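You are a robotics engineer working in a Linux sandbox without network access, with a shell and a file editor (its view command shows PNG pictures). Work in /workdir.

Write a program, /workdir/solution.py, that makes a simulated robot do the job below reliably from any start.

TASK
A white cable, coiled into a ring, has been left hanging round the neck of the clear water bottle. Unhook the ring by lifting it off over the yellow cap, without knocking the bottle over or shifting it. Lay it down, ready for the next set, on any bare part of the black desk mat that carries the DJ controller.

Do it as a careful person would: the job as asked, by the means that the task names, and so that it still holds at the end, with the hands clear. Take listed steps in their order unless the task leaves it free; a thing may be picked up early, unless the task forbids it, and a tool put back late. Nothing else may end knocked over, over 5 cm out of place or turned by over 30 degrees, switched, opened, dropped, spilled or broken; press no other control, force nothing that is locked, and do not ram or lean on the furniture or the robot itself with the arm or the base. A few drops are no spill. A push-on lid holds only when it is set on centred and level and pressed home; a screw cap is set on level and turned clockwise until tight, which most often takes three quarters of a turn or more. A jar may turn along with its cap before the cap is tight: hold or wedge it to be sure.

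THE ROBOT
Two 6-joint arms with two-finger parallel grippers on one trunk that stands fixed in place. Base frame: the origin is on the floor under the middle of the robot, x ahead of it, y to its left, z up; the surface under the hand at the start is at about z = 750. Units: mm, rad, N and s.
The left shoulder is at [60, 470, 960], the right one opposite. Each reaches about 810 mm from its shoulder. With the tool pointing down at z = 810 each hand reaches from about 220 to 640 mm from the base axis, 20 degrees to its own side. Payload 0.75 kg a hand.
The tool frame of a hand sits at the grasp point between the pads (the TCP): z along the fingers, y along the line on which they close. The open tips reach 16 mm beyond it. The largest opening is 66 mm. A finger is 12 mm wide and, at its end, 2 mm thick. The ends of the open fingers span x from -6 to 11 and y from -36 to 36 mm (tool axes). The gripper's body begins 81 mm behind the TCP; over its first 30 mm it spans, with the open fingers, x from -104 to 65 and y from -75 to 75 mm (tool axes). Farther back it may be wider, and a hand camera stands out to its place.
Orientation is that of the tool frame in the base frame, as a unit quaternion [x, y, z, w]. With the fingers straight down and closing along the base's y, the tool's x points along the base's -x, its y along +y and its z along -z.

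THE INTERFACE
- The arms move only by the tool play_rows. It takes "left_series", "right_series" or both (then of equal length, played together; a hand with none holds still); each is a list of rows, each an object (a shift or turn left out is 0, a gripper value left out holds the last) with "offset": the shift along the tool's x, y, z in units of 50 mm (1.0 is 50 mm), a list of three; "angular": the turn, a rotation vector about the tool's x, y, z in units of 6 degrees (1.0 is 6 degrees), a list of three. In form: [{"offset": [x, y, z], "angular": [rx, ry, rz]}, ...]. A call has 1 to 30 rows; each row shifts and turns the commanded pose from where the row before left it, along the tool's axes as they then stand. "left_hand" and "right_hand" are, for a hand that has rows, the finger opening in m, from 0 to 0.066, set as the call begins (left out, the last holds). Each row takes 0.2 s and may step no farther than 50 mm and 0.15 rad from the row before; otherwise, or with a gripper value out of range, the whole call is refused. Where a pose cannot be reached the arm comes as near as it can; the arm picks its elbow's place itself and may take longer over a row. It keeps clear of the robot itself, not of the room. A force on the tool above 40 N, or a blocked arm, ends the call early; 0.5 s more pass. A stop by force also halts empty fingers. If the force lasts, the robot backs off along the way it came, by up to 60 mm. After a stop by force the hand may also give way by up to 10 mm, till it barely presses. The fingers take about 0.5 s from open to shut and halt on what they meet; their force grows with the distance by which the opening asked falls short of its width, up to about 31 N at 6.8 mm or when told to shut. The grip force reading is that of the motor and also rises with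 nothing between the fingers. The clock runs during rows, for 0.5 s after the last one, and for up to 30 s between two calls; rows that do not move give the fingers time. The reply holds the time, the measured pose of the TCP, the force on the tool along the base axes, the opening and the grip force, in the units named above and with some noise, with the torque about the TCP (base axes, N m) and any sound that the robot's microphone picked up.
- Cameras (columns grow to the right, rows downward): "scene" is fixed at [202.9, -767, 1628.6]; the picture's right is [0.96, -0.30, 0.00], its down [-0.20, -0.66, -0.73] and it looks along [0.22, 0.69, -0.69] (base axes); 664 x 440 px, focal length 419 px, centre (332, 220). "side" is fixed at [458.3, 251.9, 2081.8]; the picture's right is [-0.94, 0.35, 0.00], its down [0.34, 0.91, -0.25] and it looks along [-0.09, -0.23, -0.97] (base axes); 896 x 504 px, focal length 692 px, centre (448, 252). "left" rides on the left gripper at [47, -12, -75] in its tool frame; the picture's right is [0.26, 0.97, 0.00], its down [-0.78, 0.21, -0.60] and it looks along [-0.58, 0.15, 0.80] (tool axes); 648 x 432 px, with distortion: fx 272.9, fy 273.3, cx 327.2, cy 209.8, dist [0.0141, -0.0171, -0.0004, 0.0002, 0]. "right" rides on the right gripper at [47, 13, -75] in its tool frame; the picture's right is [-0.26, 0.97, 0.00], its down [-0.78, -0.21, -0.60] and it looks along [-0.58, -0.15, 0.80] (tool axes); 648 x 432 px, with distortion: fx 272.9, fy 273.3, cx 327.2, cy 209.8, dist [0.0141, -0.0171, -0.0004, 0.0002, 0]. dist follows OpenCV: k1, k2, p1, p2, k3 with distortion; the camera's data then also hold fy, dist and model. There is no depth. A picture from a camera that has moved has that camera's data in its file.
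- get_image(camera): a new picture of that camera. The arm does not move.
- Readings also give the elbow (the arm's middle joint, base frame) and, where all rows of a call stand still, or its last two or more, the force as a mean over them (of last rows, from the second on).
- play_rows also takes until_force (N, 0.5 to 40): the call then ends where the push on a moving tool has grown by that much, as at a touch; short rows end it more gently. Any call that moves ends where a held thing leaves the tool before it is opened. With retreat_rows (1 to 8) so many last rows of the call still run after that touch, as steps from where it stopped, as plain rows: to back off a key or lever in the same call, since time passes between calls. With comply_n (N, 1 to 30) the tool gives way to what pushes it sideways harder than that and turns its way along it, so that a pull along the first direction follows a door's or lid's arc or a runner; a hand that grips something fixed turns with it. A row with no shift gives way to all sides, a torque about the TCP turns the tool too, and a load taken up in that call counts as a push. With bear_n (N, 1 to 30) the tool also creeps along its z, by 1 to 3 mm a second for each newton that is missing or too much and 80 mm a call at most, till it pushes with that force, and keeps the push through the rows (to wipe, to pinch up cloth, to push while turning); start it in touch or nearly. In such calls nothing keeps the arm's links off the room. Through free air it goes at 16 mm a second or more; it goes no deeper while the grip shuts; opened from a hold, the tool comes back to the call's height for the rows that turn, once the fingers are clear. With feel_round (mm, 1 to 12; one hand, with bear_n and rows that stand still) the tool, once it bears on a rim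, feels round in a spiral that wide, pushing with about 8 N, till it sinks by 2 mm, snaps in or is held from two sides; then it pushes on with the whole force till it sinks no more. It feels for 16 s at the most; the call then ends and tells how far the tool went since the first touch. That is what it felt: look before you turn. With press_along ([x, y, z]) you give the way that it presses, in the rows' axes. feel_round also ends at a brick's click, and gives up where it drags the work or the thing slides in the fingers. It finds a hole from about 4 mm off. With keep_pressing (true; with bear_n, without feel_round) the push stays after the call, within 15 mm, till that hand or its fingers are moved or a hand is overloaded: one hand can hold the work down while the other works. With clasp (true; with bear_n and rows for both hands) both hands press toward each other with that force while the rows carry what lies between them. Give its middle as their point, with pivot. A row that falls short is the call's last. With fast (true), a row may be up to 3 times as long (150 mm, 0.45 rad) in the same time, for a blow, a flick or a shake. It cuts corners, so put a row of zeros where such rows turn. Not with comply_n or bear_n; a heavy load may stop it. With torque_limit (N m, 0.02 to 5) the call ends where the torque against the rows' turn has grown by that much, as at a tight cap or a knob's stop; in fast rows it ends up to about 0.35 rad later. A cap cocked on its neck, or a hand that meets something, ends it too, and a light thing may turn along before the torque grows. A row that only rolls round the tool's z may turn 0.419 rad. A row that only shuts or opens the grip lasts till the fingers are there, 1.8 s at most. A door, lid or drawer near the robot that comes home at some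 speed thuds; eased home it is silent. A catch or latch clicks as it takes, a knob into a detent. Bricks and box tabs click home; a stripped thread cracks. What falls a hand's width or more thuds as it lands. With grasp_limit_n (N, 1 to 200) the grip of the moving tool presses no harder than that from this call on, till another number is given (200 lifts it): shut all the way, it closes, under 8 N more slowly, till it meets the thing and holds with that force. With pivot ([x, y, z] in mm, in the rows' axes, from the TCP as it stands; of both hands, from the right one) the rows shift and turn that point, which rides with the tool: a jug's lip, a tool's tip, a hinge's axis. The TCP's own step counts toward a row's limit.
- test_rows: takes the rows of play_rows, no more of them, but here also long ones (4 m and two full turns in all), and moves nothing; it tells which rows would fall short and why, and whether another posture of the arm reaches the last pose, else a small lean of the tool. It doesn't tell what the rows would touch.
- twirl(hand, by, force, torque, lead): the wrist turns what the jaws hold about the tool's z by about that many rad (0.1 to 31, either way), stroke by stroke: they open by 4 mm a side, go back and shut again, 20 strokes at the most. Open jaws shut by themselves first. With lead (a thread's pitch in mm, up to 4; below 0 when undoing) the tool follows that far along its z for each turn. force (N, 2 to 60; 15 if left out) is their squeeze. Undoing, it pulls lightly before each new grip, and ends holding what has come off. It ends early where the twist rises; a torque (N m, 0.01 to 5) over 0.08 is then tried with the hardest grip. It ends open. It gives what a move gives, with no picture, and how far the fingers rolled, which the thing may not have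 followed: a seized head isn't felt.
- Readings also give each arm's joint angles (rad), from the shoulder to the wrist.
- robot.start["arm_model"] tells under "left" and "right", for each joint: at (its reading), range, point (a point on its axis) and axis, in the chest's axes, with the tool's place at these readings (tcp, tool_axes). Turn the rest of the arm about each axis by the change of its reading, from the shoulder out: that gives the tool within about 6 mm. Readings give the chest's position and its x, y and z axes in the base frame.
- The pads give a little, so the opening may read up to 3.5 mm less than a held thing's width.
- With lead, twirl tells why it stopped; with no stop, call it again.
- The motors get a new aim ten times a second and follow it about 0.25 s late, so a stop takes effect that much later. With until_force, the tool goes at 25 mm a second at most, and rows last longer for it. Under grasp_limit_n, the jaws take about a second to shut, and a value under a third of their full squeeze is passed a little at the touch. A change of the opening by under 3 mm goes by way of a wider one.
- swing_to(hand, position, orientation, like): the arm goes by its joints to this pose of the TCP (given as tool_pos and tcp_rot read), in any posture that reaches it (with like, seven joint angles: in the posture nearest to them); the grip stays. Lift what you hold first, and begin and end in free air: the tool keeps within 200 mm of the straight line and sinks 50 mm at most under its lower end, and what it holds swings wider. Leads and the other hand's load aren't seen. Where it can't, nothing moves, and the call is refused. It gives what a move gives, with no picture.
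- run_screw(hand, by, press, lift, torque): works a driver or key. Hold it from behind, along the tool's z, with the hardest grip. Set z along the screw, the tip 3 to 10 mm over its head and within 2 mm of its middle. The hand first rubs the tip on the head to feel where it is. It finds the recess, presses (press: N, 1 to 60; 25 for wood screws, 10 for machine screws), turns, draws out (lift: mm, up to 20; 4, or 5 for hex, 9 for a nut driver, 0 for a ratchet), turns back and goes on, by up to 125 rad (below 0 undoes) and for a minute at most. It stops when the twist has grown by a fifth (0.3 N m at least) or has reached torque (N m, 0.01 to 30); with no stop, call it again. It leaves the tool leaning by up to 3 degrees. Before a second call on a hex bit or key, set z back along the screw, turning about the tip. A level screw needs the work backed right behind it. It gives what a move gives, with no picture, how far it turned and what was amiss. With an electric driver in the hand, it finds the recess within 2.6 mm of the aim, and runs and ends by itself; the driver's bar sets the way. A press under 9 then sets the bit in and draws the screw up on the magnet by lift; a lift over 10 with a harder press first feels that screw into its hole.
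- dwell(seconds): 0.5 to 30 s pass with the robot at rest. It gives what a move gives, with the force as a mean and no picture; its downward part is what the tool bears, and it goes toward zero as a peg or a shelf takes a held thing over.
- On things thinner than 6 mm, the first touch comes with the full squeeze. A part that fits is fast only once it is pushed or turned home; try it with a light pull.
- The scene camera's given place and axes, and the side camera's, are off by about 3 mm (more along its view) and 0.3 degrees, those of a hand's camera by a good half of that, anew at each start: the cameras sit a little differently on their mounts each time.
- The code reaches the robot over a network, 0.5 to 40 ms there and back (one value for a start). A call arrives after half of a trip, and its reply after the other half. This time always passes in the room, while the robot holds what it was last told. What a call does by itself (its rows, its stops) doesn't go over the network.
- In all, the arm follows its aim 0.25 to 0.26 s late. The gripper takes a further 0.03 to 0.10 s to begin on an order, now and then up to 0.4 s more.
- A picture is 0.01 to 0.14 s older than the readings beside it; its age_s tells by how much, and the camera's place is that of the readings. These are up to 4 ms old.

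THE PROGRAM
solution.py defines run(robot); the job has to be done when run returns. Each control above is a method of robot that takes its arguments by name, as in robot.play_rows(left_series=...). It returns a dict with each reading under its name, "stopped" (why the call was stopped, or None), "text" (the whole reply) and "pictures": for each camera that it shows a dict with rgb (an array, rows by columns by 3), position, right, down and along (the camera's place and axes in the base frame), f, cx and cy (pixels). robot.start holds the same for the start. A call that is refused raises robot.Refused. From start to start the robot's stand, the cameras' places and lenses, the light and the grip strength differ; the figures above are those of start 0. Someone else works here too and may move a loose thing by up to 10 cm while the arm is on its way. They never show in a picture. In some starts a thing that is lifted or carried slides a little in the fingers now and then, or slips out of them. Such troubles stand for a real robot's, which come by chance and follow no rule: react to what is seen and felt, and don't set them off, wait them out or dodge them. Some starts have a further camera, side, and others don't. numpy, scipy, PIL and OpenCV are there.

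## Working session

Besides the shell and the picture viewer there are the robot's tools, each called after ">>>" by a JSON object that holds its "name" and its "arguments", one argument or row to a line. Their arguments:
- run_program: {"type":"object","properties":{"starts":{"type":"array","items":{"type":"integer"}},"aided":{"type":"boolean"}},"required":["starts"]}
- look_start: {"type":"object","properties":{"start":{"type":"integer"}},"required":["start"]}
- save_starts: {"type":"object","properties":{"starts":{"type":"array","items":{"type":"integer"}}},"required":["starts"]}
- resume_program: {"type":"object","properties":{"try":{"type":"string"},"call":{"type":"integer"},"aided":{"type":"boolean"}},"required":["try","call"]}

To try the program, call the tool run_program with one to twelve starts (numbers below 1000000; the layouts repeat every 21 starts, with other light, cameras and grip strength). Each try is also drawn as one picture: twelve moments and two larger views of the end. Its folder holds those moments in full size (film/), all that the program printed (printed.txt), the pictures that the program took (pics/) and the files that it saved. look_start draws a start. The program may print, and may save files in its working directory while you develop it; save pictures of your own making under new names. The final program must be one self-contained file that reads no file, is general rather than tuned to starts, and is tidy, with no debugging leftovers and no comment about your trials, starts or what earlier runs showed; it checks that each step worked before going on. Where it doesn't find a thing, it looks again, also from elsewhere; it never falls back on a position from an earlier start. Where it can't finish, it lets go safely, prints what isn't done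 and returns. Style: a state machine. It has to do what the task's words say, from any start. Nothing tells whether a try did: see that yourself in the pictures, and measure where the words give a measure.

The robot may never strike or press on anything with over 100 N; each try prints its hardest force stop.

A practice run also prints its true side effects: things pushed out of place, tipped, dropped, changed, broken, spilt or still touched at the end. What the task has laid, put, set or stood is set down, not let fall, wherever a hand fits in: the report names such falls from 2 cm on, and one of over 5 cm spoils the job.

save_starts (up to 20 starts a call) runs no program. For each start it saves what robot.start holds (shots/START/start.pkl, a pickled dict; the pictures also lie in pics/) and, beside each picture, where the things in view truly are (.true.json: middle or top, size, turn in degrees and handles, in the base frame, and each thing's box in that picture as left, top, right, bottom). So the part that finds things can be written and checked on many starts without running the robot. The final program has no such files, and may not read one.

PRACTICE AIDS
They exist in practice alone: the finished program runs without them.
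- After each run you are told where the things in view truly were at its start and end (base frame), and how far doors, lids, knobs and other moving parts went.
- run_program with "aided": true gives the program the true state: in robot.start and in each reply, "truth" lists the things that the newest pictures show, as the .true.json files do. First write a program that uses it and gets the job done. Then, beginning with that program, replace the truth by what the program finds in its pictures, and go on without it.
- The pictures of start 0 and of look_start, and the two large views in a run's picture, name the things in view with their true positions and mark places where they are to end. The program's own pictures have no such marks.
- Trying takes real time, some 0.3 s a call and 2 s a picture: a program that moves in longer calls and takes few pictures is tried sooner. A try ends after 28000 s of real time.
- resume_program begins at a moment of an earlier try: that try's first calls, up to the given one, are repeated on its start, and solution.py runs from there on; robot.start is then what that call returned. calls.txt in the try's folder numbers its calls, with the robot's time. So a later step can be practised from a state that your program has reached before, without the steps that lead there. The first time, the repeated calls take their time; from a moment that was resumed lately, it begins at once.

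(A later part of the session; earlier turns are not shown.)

View /workdir/m_scene.png

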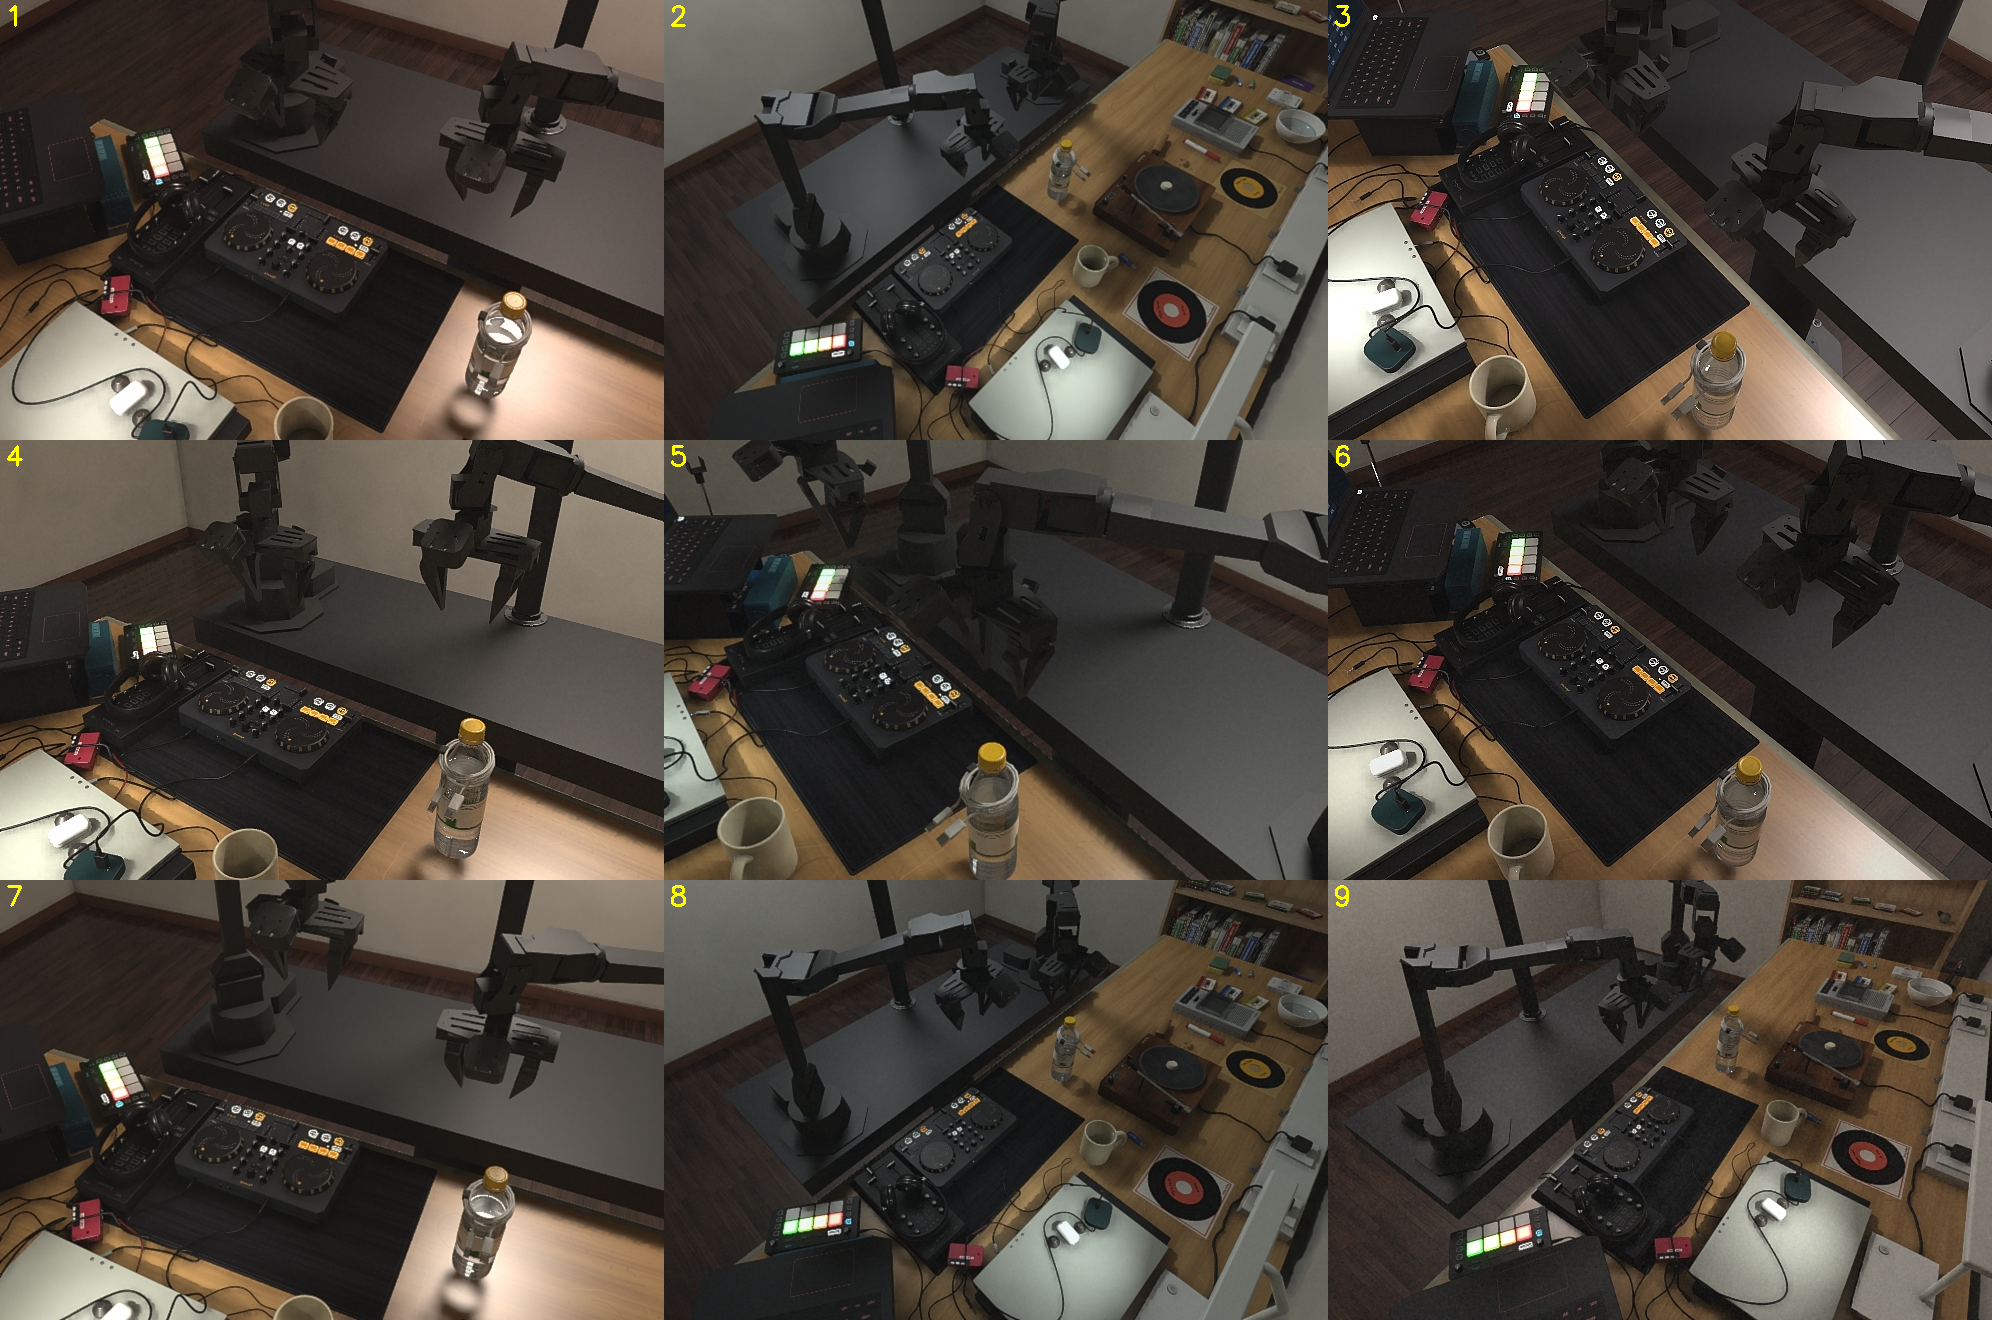

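View /workdir/m_left.png

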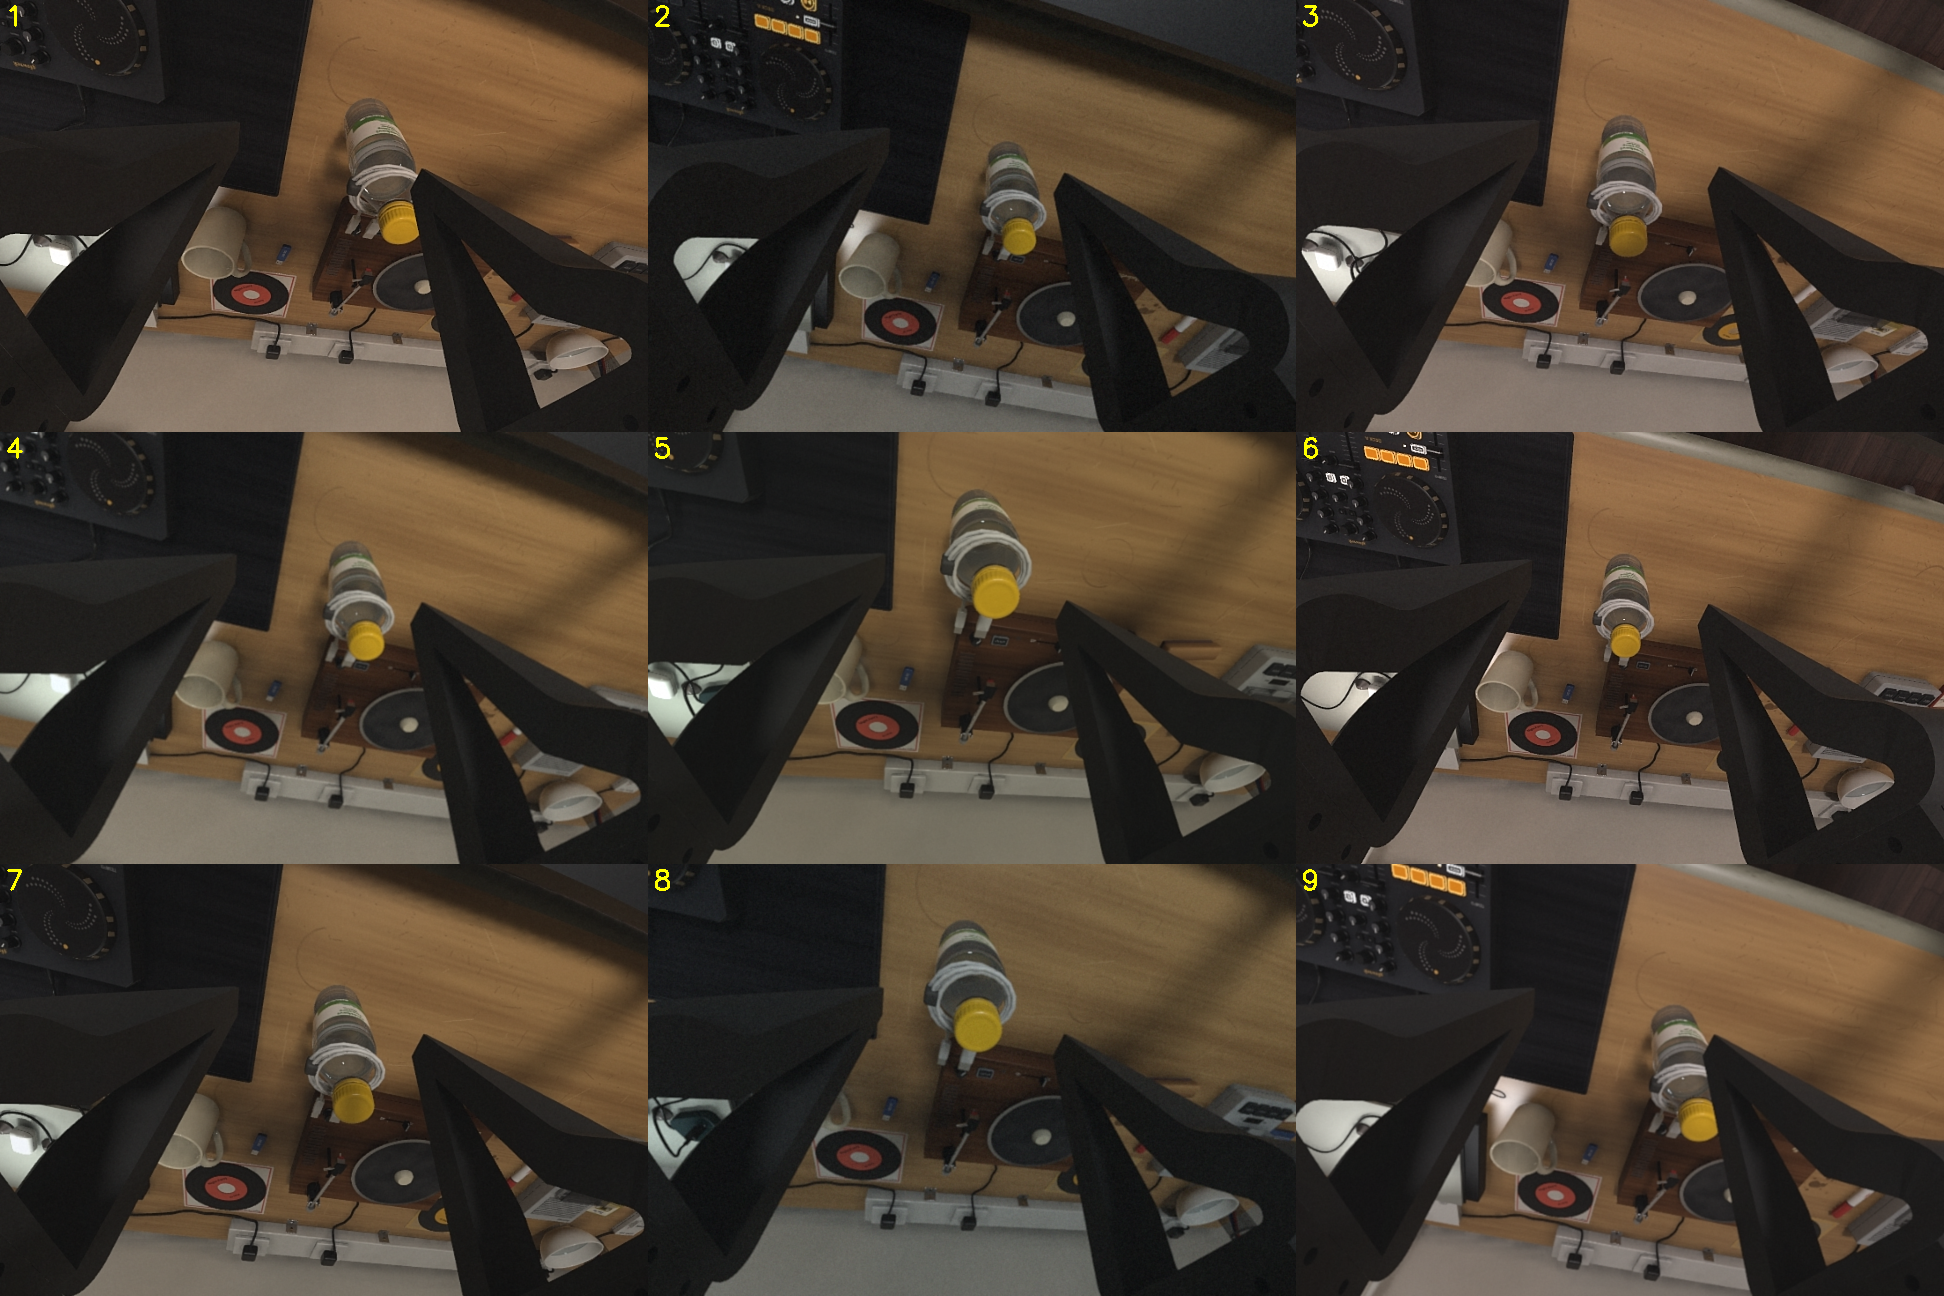

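View /workdir/m_side.png

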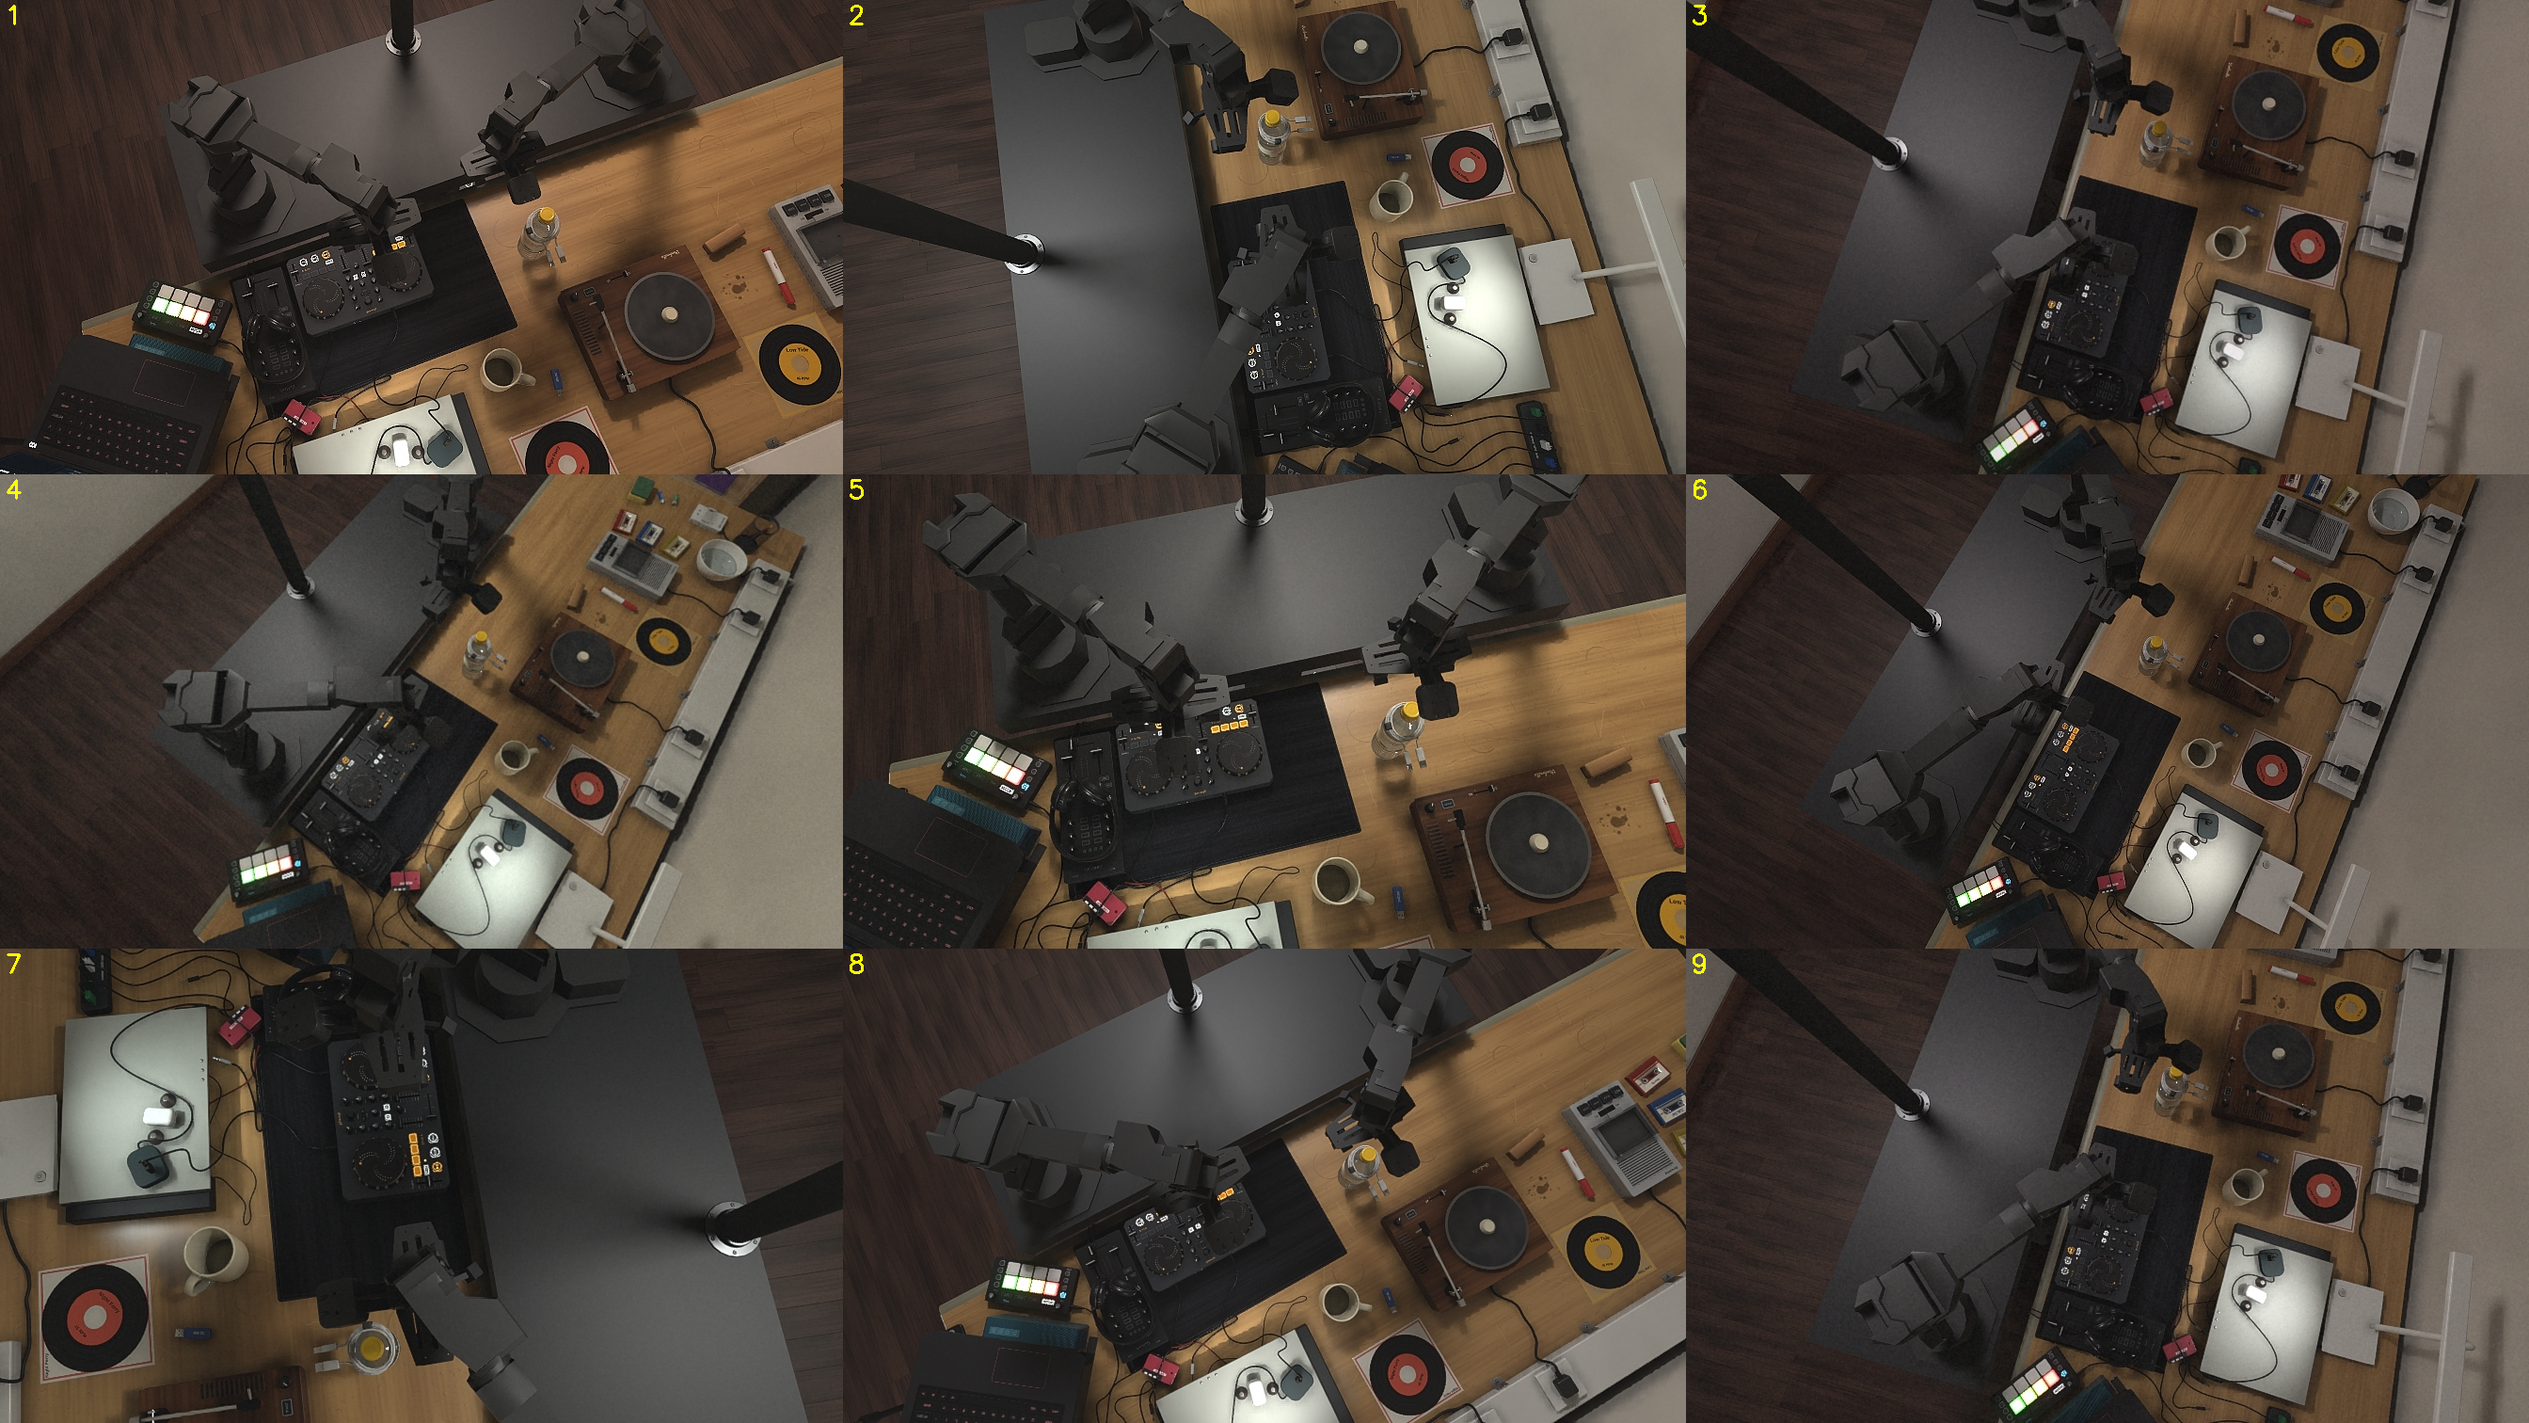

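```bash
cd /workdir; cat > util.py <<'E'
import cv2,numpy as np,pickle,json,glob
def mont(ims,cols):
    h=max(i.shape[0] for i in ims); w=max(i.shape[1] for i in ims)
    rows=(len(ims)+cols-1)//cols
    M=np.zeros((rows*h,cols*w,3),np.uint8)
    for k,i in enumerate(ims): M[k//cols*h:k//cols*h+i.shape[0],k%cols*w:k%cols*w+i.shape[1]]=i
    return M
def load(s): return pickle.load(open(f'shots/{s}/start.pkl','rb'))
def truth(s,cam=None):
    th={}
    for f in glob.glob(f'shots/{s}/pics/000_{cam or "*"}.true.json'):
        for t in json.load(open(f))['things']: th[t['name']]=t
    return th
E
python3 - <<'E'
from util import *
ims=[]
for s,cam in [(5,'left'),(8,'left'),(1,'left'),(18,'left'),(33,'left'),(7,'side'),(4,'scene'),(5,'scene'),(6,'scene'),(7,'scene'),(34,'scene'),(36,'scene')]:
    d=load(s); t=truth(s,cam)['coiled cable']
    b=t['box']; cx=(b[0]+b[2])//2; cy=(b[1]+b[3])//2
    im=d['pictures'][cam]['rgb'][:,:,::-1]
    im=cv2.copyMakeBorder(im,100,100,100,100,0)
    c=im[cy+100-70:cy+100+70,cx+100-70:cx+100+70]
    c=cv2.resize(c,None,fx=3.5,fy=3.5,interpolation=cv2.INTER_CUBIC)
    c=np.clip(255*(c/255.)**0.8*1.15,0,255).astype(np.uint8)
    ims.append(c)
cv2.imwrite('m.png',mont(ims,4))
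E
```

```text
(no output)
```

View /workdir/m.png

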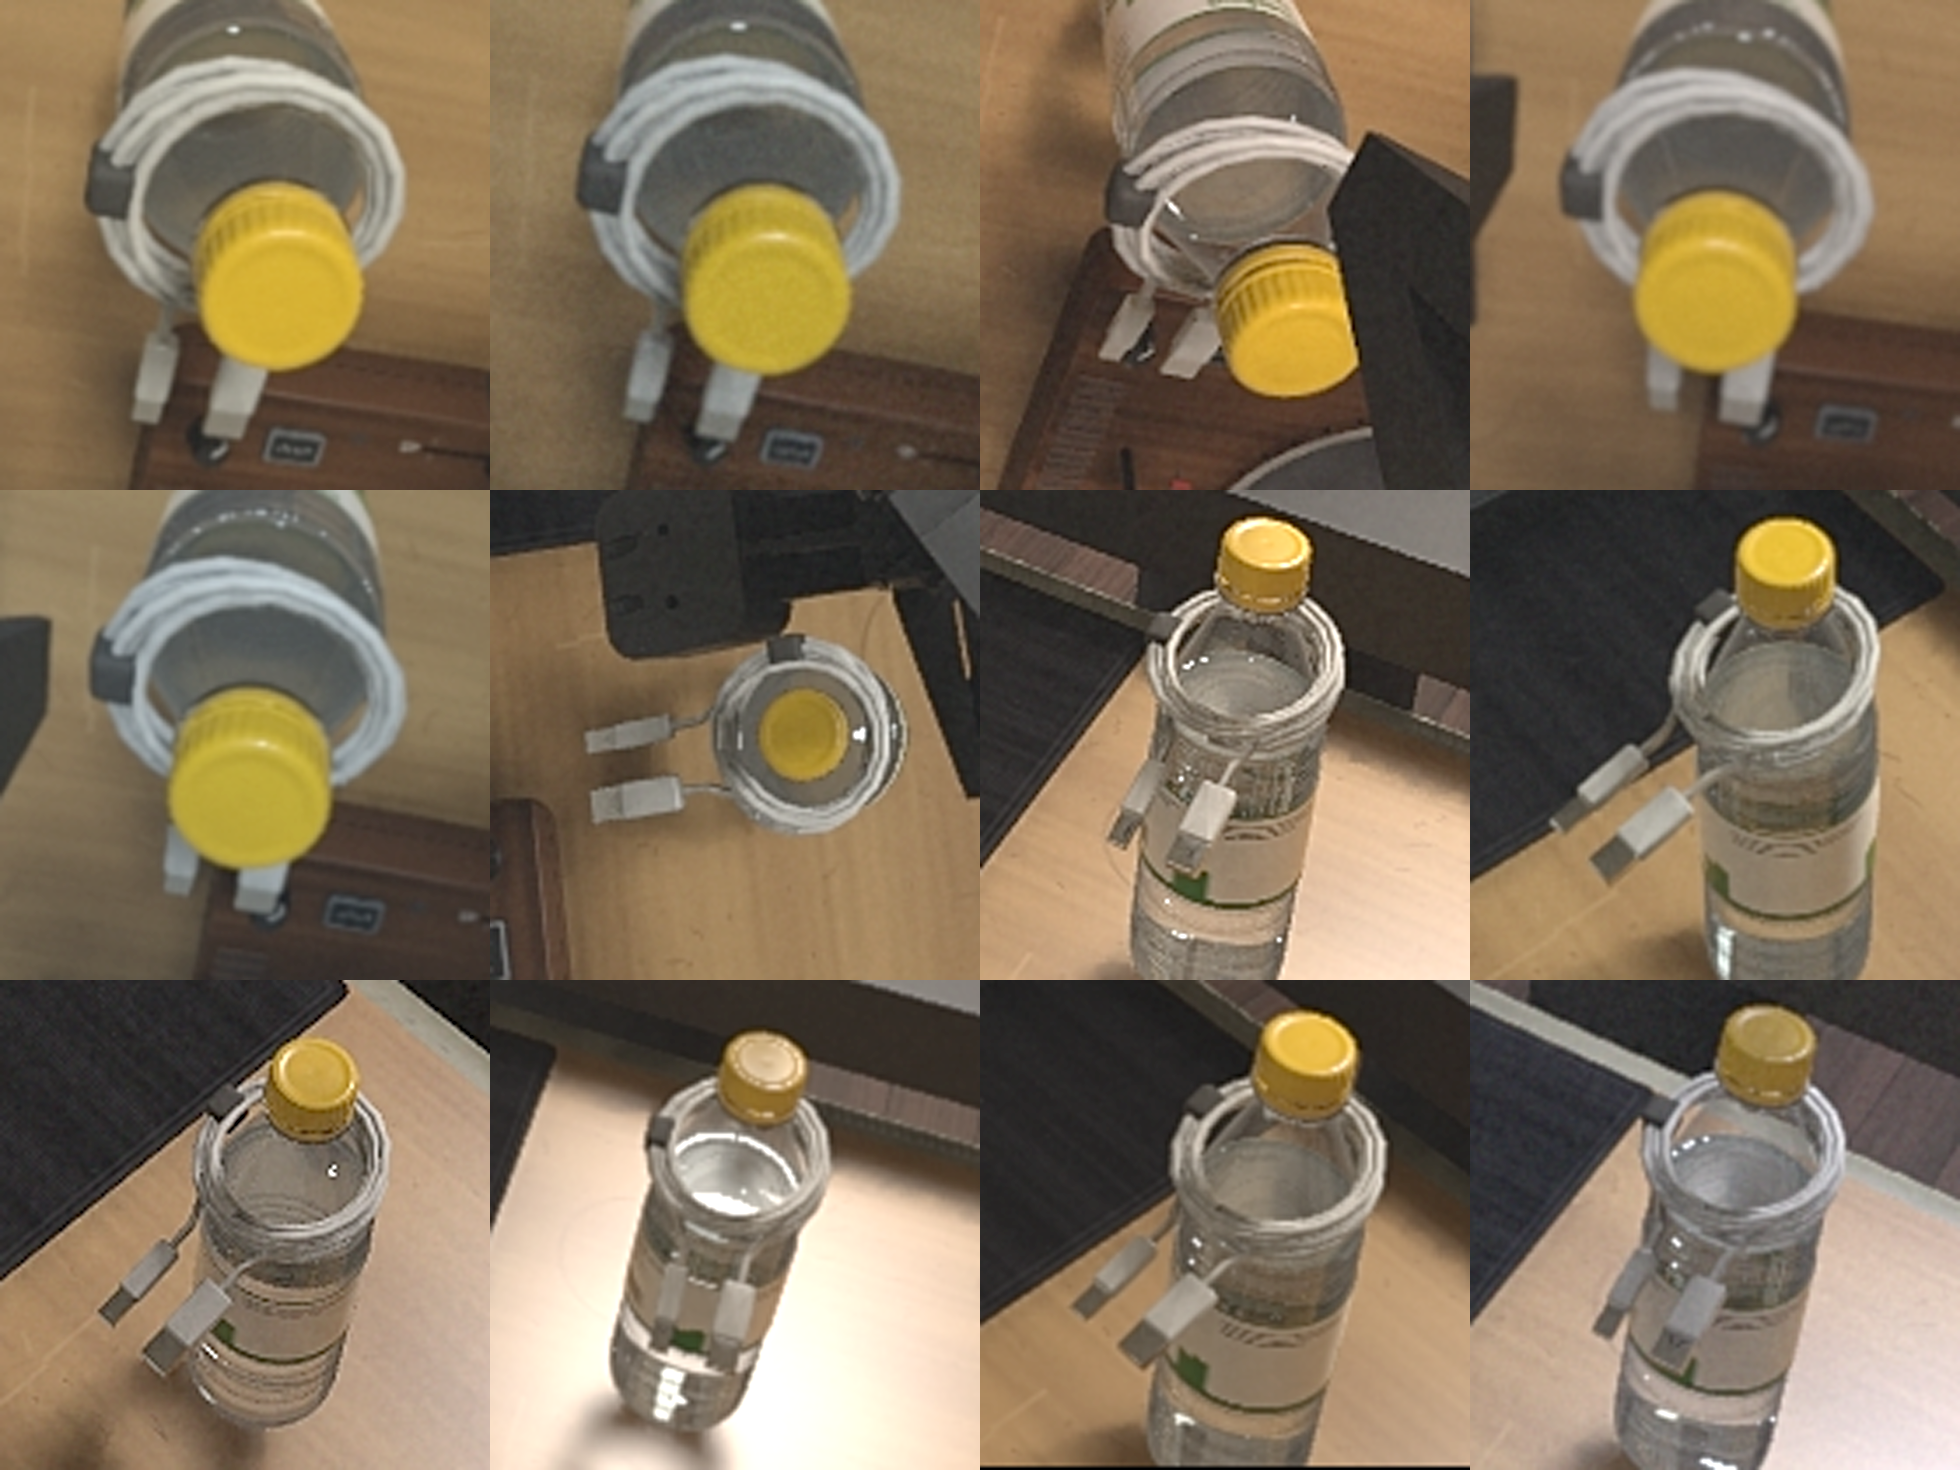

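```bash
cd /workdir; cat > lib0.py <<'E'
import numpy as np, cv2, pickle
from scipy.spatial.transform import Rotation as Rot
LOG=[]
def keep(tag,r,**kw):
    d={k:v for k,v in r.items()}; d['tag']=tag; d.update(kw); LOG.append(d)
def dump():
    pickle.dump(LOG,open('log.pkl','wb'))
def down(yaw=0.,tilt=(0,0,0)):
    return Rot.from_rotvec(np.radians(tilt)).as_matrix()@Rot.from_euler('z',yaw,degrees=True).as_matrix()@np.diag([-1.,1,-1])
class Arm:
    def __init__(s,robot,side):
        s.r=robot; s.side=side; s.take(robot.start); s.cp=s.p.copy(); s.cR=s.R.copy()
    def take(s,r):
        s.last=r; s.p=np.array(r[s.side+'_tool_pos'],float); s.R=Rot.from_quat(r[s.side+'_tcp_rot']).as_matrix()
        s.w=r[s.side+'_width']; s.f=np.array(r[s.side+'_force'])
    def rows(s,p,R,step=30,ang=0.12):
        rv=Rot.from_matrix(s.cR.T@R).as_rotvec(); d=p-s.cp
        n=max(1,int(np.ceil(max(np.linalg.norm(d)/step,np.linalg.norm(rv)/ang))))
        out=[]
        for i in range(n):
            Ri=s.cR@Rot.from_rotvec(rv*i/n).as_matrix()
            out.append({'offset':(Ri.T@d/n/50).tolist(),'angular':(np.degrees(rv)/n/6).tolist()})
        return out
    def go(s,p,R,step=30,grip=None,still=0,**kw):
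        p=np.array(p,float)
        rows=s.rows(p,R,step)+[{'offset':[0,0,0],'angular':[0,0,0]}]*still
        for i in range(0,len(rows),30):
            a={s.side+'_series':rows[i:i+30]}
            if grip is not None: a[s.side+'_hand']=grip/1000
            r=s.r.play_rows(**a,**kw); s.take(r)
            if r['stopped']: print('STOP',r['stopped']); break
        s.cp=p; s.cR=R
        print('go',np.round(p,1),'err',np.round(s.p-p,1),'rot',np.round(np.degrees(Rot.from_matrix(s.R@R.T).as_rotvec()),2),'f',s.f,'w',s.w,'t',r['time'],list(r.get('pictures',{})))
        return r
def thing(r,name):
    t=r.get('truth')
    if isinstance(t,dict): t=t.get('things',t)
    for x in t:
        if x['name']==name: return x
E
cat > exp.py <<'E'
def run(robot):
    print({k:(type(v)) for k,v in robot.start.items()})
    print(dir(robot))
    lid=np.array(thing(robot.start,'lid')['centre']); print(lid)
    L=Arm(robot,'left'); keep('start',robot.start)
    r=L.go(L.cp,L.cR,still=2); print(r['text'])
    r=L.go(L.cp,L.cR,still=2)
    b=np.array([lid[0],lid[1],0])
    views=[((-60,0,1030),0,(0,0,0)),((-20,0,1010),0,(0,0,0)),((30,0,1010),0,(0,0,0)),((70,0,1010),0,(0,0,0)),
           ((40,30,1010),-45,(0,0,0)),((40,50,1010),-90,(0,0,0)),((50,70,960),-90,(0,0,0)),((80,40,1010),-135,(0,0,0)),((100,0,1010),-180,(0,0,0)),((90,0,960),-180,(0,0,0)),((90,0,1020),-180,(0,0,0)),((60,0,1020),-90,(0,0,0)),((40,0,1020),0,(0,0,0)),((40,-40,1010),80,(0,0,0))]
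    for k,(o,yaw,t) in enumerate(views):
        r=L.go(b+o,down(yaw,t),still=1); 
        r=robot.get_image(camera='left'); keep('v%d'%k,r)
        if k==0: print(r['text'], list(r))
    dump()
E
cat lib0.py exp.py > solution.py
```

```text
(no output)
```

>>> {"name": "run_program", "arguments": {
  "starts": [2],
  "aided": true
}}

```text
start 2: the program ran to its end; ended at 30 s after 30 calls; force stops 0; side effects: none; picture: runs/003_start2/film.png
truly, at the start (base frame, mm): coiled cable middle [393.0, 150.0, 906.0], turned 1.0 degrees; desk mat middle [364.0, -237.0, 751.0], turned -90.0 degrees; lid middle [370.0, 150.0, 960.0], turned -90.0 degrees; water bottle middle [370.0, 150.0, 856.0], turned -90.0 degrees; left jog wheel middle [329.0, -152.0, 793.0], turned to -0.0 degrees (shut 0.0, open 360.0); left filter knob middle [305.0, -216.0, 794.0], turned to -0.0 degrees (shut -140.0, open 140.0); left bass knob middle [328.0, -216.0, 794.0], turned to -0.0 degrees (shut -140.0, open 140.0); left treble knob middle [350.0, -217.0, 794.0], turned to -0.0 degrees (shut -140.0, open 140.0); left deck second pad middle [268.0, -149.0, 787.0], slid to -0.0 (shut 0.0, open 2.0); left deck third pad middle [268.0, -169.0, 787.0], slid to -0.0 (shut 0.0, open 2.0); left channel fader middle [285.0, -217.0, 792.0], slid to 36.0 (shut 0.0, open 36.0); left deck first pad middle [269.0, -130.0, 787.0], slid to -0.0 (shut 0.0, open 2.0); left deck fourth pad middle [268.0, -188.0, 787.0], slid to -0.0 (shut 0.0, open 2.0); left gain knob middle [373.0, -217.0, 794.0], turned to 40.0 degrees (shut -140.0, open 140.0); left tempo fader middle [252.0, -108.0, 791.0], slid to 18.0 (shut 0.0, open 36.0); left pad mode key middle [253.0, -130.0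, 787.0], slid to -0.0 (shut 0.0, open 2.0)
truly, at the end (base frame, mm): coiled cable middle [393.0, 150.0, 906.0], turned 1.0 degrees; desk mat middle [364.0, -237.0, 751.0], turned -90.0 degrees; lid middle [370.0, 150.0, 960.0], turned -90.0 degrees; water bottle middle [370.0, 150.0, 856.0], turned -90.0 degrees; record player volume knob middle [520.0, 178.0, 808.0], turned to -140.0 degrees (shut -140.0, open 140.0); record player start key middle [520.0, 215.0, 802.0], slid to -0.0 (shut 0.0, open 2.0); left jog wheel middle [329.0, -152.0, 793.0], turned to -0.0 degrees (shut 0.0, open 360.0); left filter knob middle [305.0, -216.0, 794.0], turned to -0.0 degrees (shut -140.0, open 140.0); left bass knob middle [328.0, -216.0, 794.0], turned to -0.0 degrees (shut -140.0, open 140.0); left treble knob middle [350.0, -217.0, 794.0], turned to -0.0 degrees (shut -140.0, open 140.0); left deck second pad middle [268.0, -149.0, 787.0], slid to -0.0 (shut 0.0, open 2.0); left deck third pad middle [268.0, -169.0, 787.0], slid to -0.0 (shut 0.0, open 2.0); left channel fader middle [285.0, -217.0, 792.0], slid to 36.0 (shut 0.0, open 36.0); left deck first pad middle [269.0, -130.0, 787.0], slid to -0.0 (shut 0.0, open 2.0); left deck fourth pad middle [268.0, -188.0, 787.0], slid to -0.0 (shut 0.0, open 2.0); left gain knob middle [373.0, -217.0, 794.0], turned to 40.0 degrees (shut -140.0, open 140.0)
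truly, parts that move: left jog wheel turns from 0 (shut) to 360 (open) degrees: -0 at the start, -0 to -0 on the way, -0 at the end; left filter knob turns from -140 (shut) to 140 (open) degrees: -0 at the start, -0 to -0 on the way, -0 at the end; left bass knob turns from -140 (shut) to 140 (open) degrees: -0 at the start, -0 to -0 on the way, -0 at the end; left treble knob turns from -140 (shut) to 140 (open) degrees: -0 at the start, -0 to -0 on the way, -0 at the end; left deck second pad slides from 0 (shut) to 2 (open) mm: -0 at the start, -0 to -0 on the way, -0 at the end; left deck third pad slides from 0 (shut) to 2 (open) mm: -0 at the start, -0 to -0 on the way, -0 at the end; left channel fader slides from 0 (shut) to 36 (open) mm: 36 at the start, 36 to 36 on the way, 36 at the end; left deck first pad slides from 0 (shut) to 2 (open) mm: -0 at the start, -0 to -0 on the way, -0 at the end
 8.3 -6.5] w 65.9 t 1.2 []
time: 1.2
left_tool_pos: [276.0, 86.0, 1084.9]
left_tcp_rot: [0.001, 1.0, 0.004, -0.004]
left_force: [-4.1, 8.3, -6.5]
left_mean force: [-4.44, 6.72, -6.14]
left_moment: [-0.34, -0.26, 0.05]
left_width: 65.9
left_grasp_force: 0.1
left_joint angles: [1.056, 0.312, 0.0, 1.066, 0.003, 1.777, 1.056]
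left_elbow: [132.9, 341.1, 1227.0]
right_tool_pos: [318.4, -155.3, 1073.9]
right_tcp_rot: [0.0, 1.0, -0.005, -0.003]
right_force: [-7.1, -7.5, -6.2]
right_mean force: [-5.4, -7.22, -6.61]
right_moment: [0.32, -0.13, 0.01]
right_width: 65.9
right_grasp_force: 0.2
right_joint angles: [0.883, 0.175, 0.0, 1.3, 0.0, 1.679, 0.881]
right_elbow: [130.0, -383.9, 1244.8]
left joints allow a turn about the tool's z of: [4.014, -1.92]
chest position: [-0.0, -0.1, 960.0]
chest axes: [[1.0, 0.0, 0.0], [0.0, 1.0, 0.0], [0.0, 0.0, 1.0]]
go [ 276.5   86.1 1084.7] err [-0.4 -0.1  0.3] rot [-0.11  0.11  0.  ] f [-3.7  7.4 -6.9] w 65.9 t 2.3 []
go [ 310.  150. 1030.] err [ 0.7 -1.9 -5.8] rot [ 0.92  0.92 -0.11] f [ 12.  -16.4   6.1] w 65.9 t 3.9 []
taken ['stopped', 'text', 'taken', 'truth', 'pictures']
go [ 350.  150. 1010.] err [-4.8  3.9  2.7] rot [ 0.11  0.34 -0.11] f [-12.3  11.8  -5.2] w 65.9 t 5.1 []
go [ 400.  150. 1010.] err [-1.8  1.2  1.5] rot [-0.23  0.11 -0.11] f [-16.5  14.9  -8.4] w 65.9 t 6.2 []
go [ 440.  150. 1010.] err [-2.7 -1.1  1.2] rot [-0.23  0.23  0.  ] f [-19.7  15.8  -9.1] w 65.9 t 7.4 []
go [ 410.  180. 1010.] err [  1.1  -2.  -10.4] rot [0.48 1.17 0.18] f [ 17.1 -15.4   4.9] w 65.9 t 9.6 []
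go [ 410.  200. 1010.] err [  0.2  -1.3 -10.3] rot [0.65 1.62 0.16] f [ 17.2 -14.2   5.6] w 65.9 t 11.8 []
go [420. 220. 960.] err [ 0.5 -2.6 -0.3] rot [-0.08  0.57  0.16] f [ 9.6 -6.4  5.1] w 65.9 t 12.9 []
go [ 450.  190. 1010.] err [-1.3  2.3  1.2] rot [-0.6   0.25  0.39] f [-19.3  14.1  -7.6] w 65.9 t 15.1 []
go [ 470.  150. 1010.] err [-0.9  3.4  1.7] rot [-0.69  0.11  0.57] f [-23.4  18.6 -10.5] w 65.9 t 17.3 []
go [460. 150. 960.] err [ 1.  -1.6 -5.1] rot [ 0.11  0.69 -0.  ] f [ 16.5 -12.1   5. ] w 65.9 t 18.5 []
go [ 460.  150. 1020.] err [ -0.4  -0.8 -11.3] rot [ 0.46  1.26 -0.11] f [ -9.3   7.  -10.9] w 65.9 t 19.6 []
go [ 430.  150. 1020.] err [  2.4  -1.2 -13.4] rot [ 0.65  1.62 -0.16] f [ 17.5 -14.7   3.8] w 65.9 t 23.2 []
go [ 410.  150. 1020.] err [  2.4  -1.3 -12.6] rot [0.69 1.49 0.  ] f [ 19.  -16.3   4.8] w 65.9 t 26.8 []
go [ 410.  110. 1010.] err [0.5 0.3 3.1] rot [-0.24  0.1   0.02] f [-13.7  13.1  -6.3] w 65.9 t 30.0 []
```

```bash
cd /workdir; ls runs/003_start2 runs/003_start2/*/; head -c 1500 runs/003_start2/printed.txt; cat runs/003_start2/calls.txt | head; python3 - <<'E'
from util import *
L=pickle.load(open('runs/003_start2/log.pkl','rb'))
ims=[]
for d in L[1:]:
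    im=d['pictures']['left']['rgb'][:,:,::-1].copy()
    im=np.clip(255*(im/255.)**0.8*1.15,0,255).astype(np.uint8)
    cv2.putText(im,d['tag'],(5,25),0,0.9,(0,255,255),2)
    ims.append(im)
cv2.imwrite('m.png',mont(ims[:12],3))
print(L[1]['text'], L[1]['taken'], L[1]['truth'][:3])
E
```

```text
runs/003_start2:
calls.txt
film
film.png
log.pkl
pics
printed.txt
solution.py

runs/003_start2/film/:
00_0s.png
01_5s.png
02_5s.png
03_12s.png
04_12s.png
05_17s.png
06_17s.png
07_23s.png
08_23s.png
09_30s.png
10_30s.png
11_30s.png

runs/003_start2/pics/:
000_left.json
000_left.png
000_right.json
000_right.png
000_scene.json
000_scene.png
000_side.json
000_side.png
004_left.json
004_left.png
007_left.json
007_left.png
009_left.json
009_left.png
011_left.json
011_left.png
013_left.json
013_left.png
016_left.json
016_left.png
018_left.json
018_left.png
020_left.json
020_left.png
023_left.json
023_left.png
025_left.json
025_left.png
027_left.json
027_left.png
030_left.json
030_left.png
032_left.json
032_left.png
035_left.json
035_left.png
{'stopped': <class 'NoneType'>, 'text': <class 'str'>, 'time': <class 'float'>, 'left_tool_pos': <class 'list'>, 'left_tcp_rot': <class 'list'>, 'left_force': <class 'list'>, 'left_moment': <class 'list'>, 'left_width': <class 'float'>, 'left_grasp_force': <class 'float'>, 'left_joint angles': <class 'list'>, 'left_elbow': <class 'list'>, 'right_tool_pos': <class 'list'>, 'right_tcp_rot': <class 'list'>, 'right_force': <class 'list'>, 'right_moment': <class 'list'>, 'right_width': <class 'float'>, 'right_grasp_force': <class 'float'>, 'right_joint angles': <class 'list'>, 'right_elbow': <class 'list'>, 'chest position': <class 'list'>, 'chest axes': <class 'list'>, 'truth': <class 'list'>, 'pictures': <class 'dict'>, 'arm_model': <class 'dict'>}
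['Refused', '__class__', '__delattr__', '__dict__', '__dir__', '__doc__', '__eq__', '__firstlineno__', '__format__', '__ge__', '__getattr__', '__getattribute__', '__getstate__', '__gt__', '__hash__', '__init__', '__init_subclass__', '__le__', '__lt__', '__module__', '__ne__', '__new__', '__reduce__', '__reduce_ex__', '__repr__', '__setattr__', '__sizeof__', '__static_attributes__', '__str__', '__subclasshook__', '__weakref__', '_answer', '_n', 'start']
[370. 150. 960.]
go [ 276.5   86.1 1084.7] err [-0.5 -0.1  0.2] rot [-0.11  0.11  0.  ] f [-4.1  8.3 -6.5] w 65.9 t 1.2 []
time: 1.2
left_tool_pos: [276.0, 86.0, 1084.9]
left_tcp_rot: [0.001, 1.0, 0.004, -0.004]
left_force: [-4.1, 8.3, -6.5]
left_mean force: [-4.44, 6.72, -6.14]
left_mo1 1.2 s play_rows
2 2.3 s play_rows
3 3.9 s play_rows
4 3.9 s get_image
5 5.1 s play_rows
6 5.1 s get_image
7 6.2 s play_rows
8 6.3 s get_image
9 7.4 s play_rows
10 7.4 s get_image
taken  [{'name': 'coiled cable', 'centre': [393.0, 150.0, 906.0], 'size': [112.0, 69.0, 14.0], 'yaw': 1.0, 'tilt': 15, 'foot_top_z': [884.0, 929.0]}, {'name': 'desk mat', 'centre': [364.0, -237.0, 751.0], 'size': [574.0, 330.0, 3.0], 'yaw': -90.0, 'tilt': 0, 'foot_top_z': [750.0, 753.0]}, {'name': 'lid', 'centre': [370.0, 150.0, 960.0], 'size': [32.0, 32.0, 13.0], 'yaw': -90.0, 'tilt': 0, 'foot_top_z': [953.0, 966.0]}]
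```

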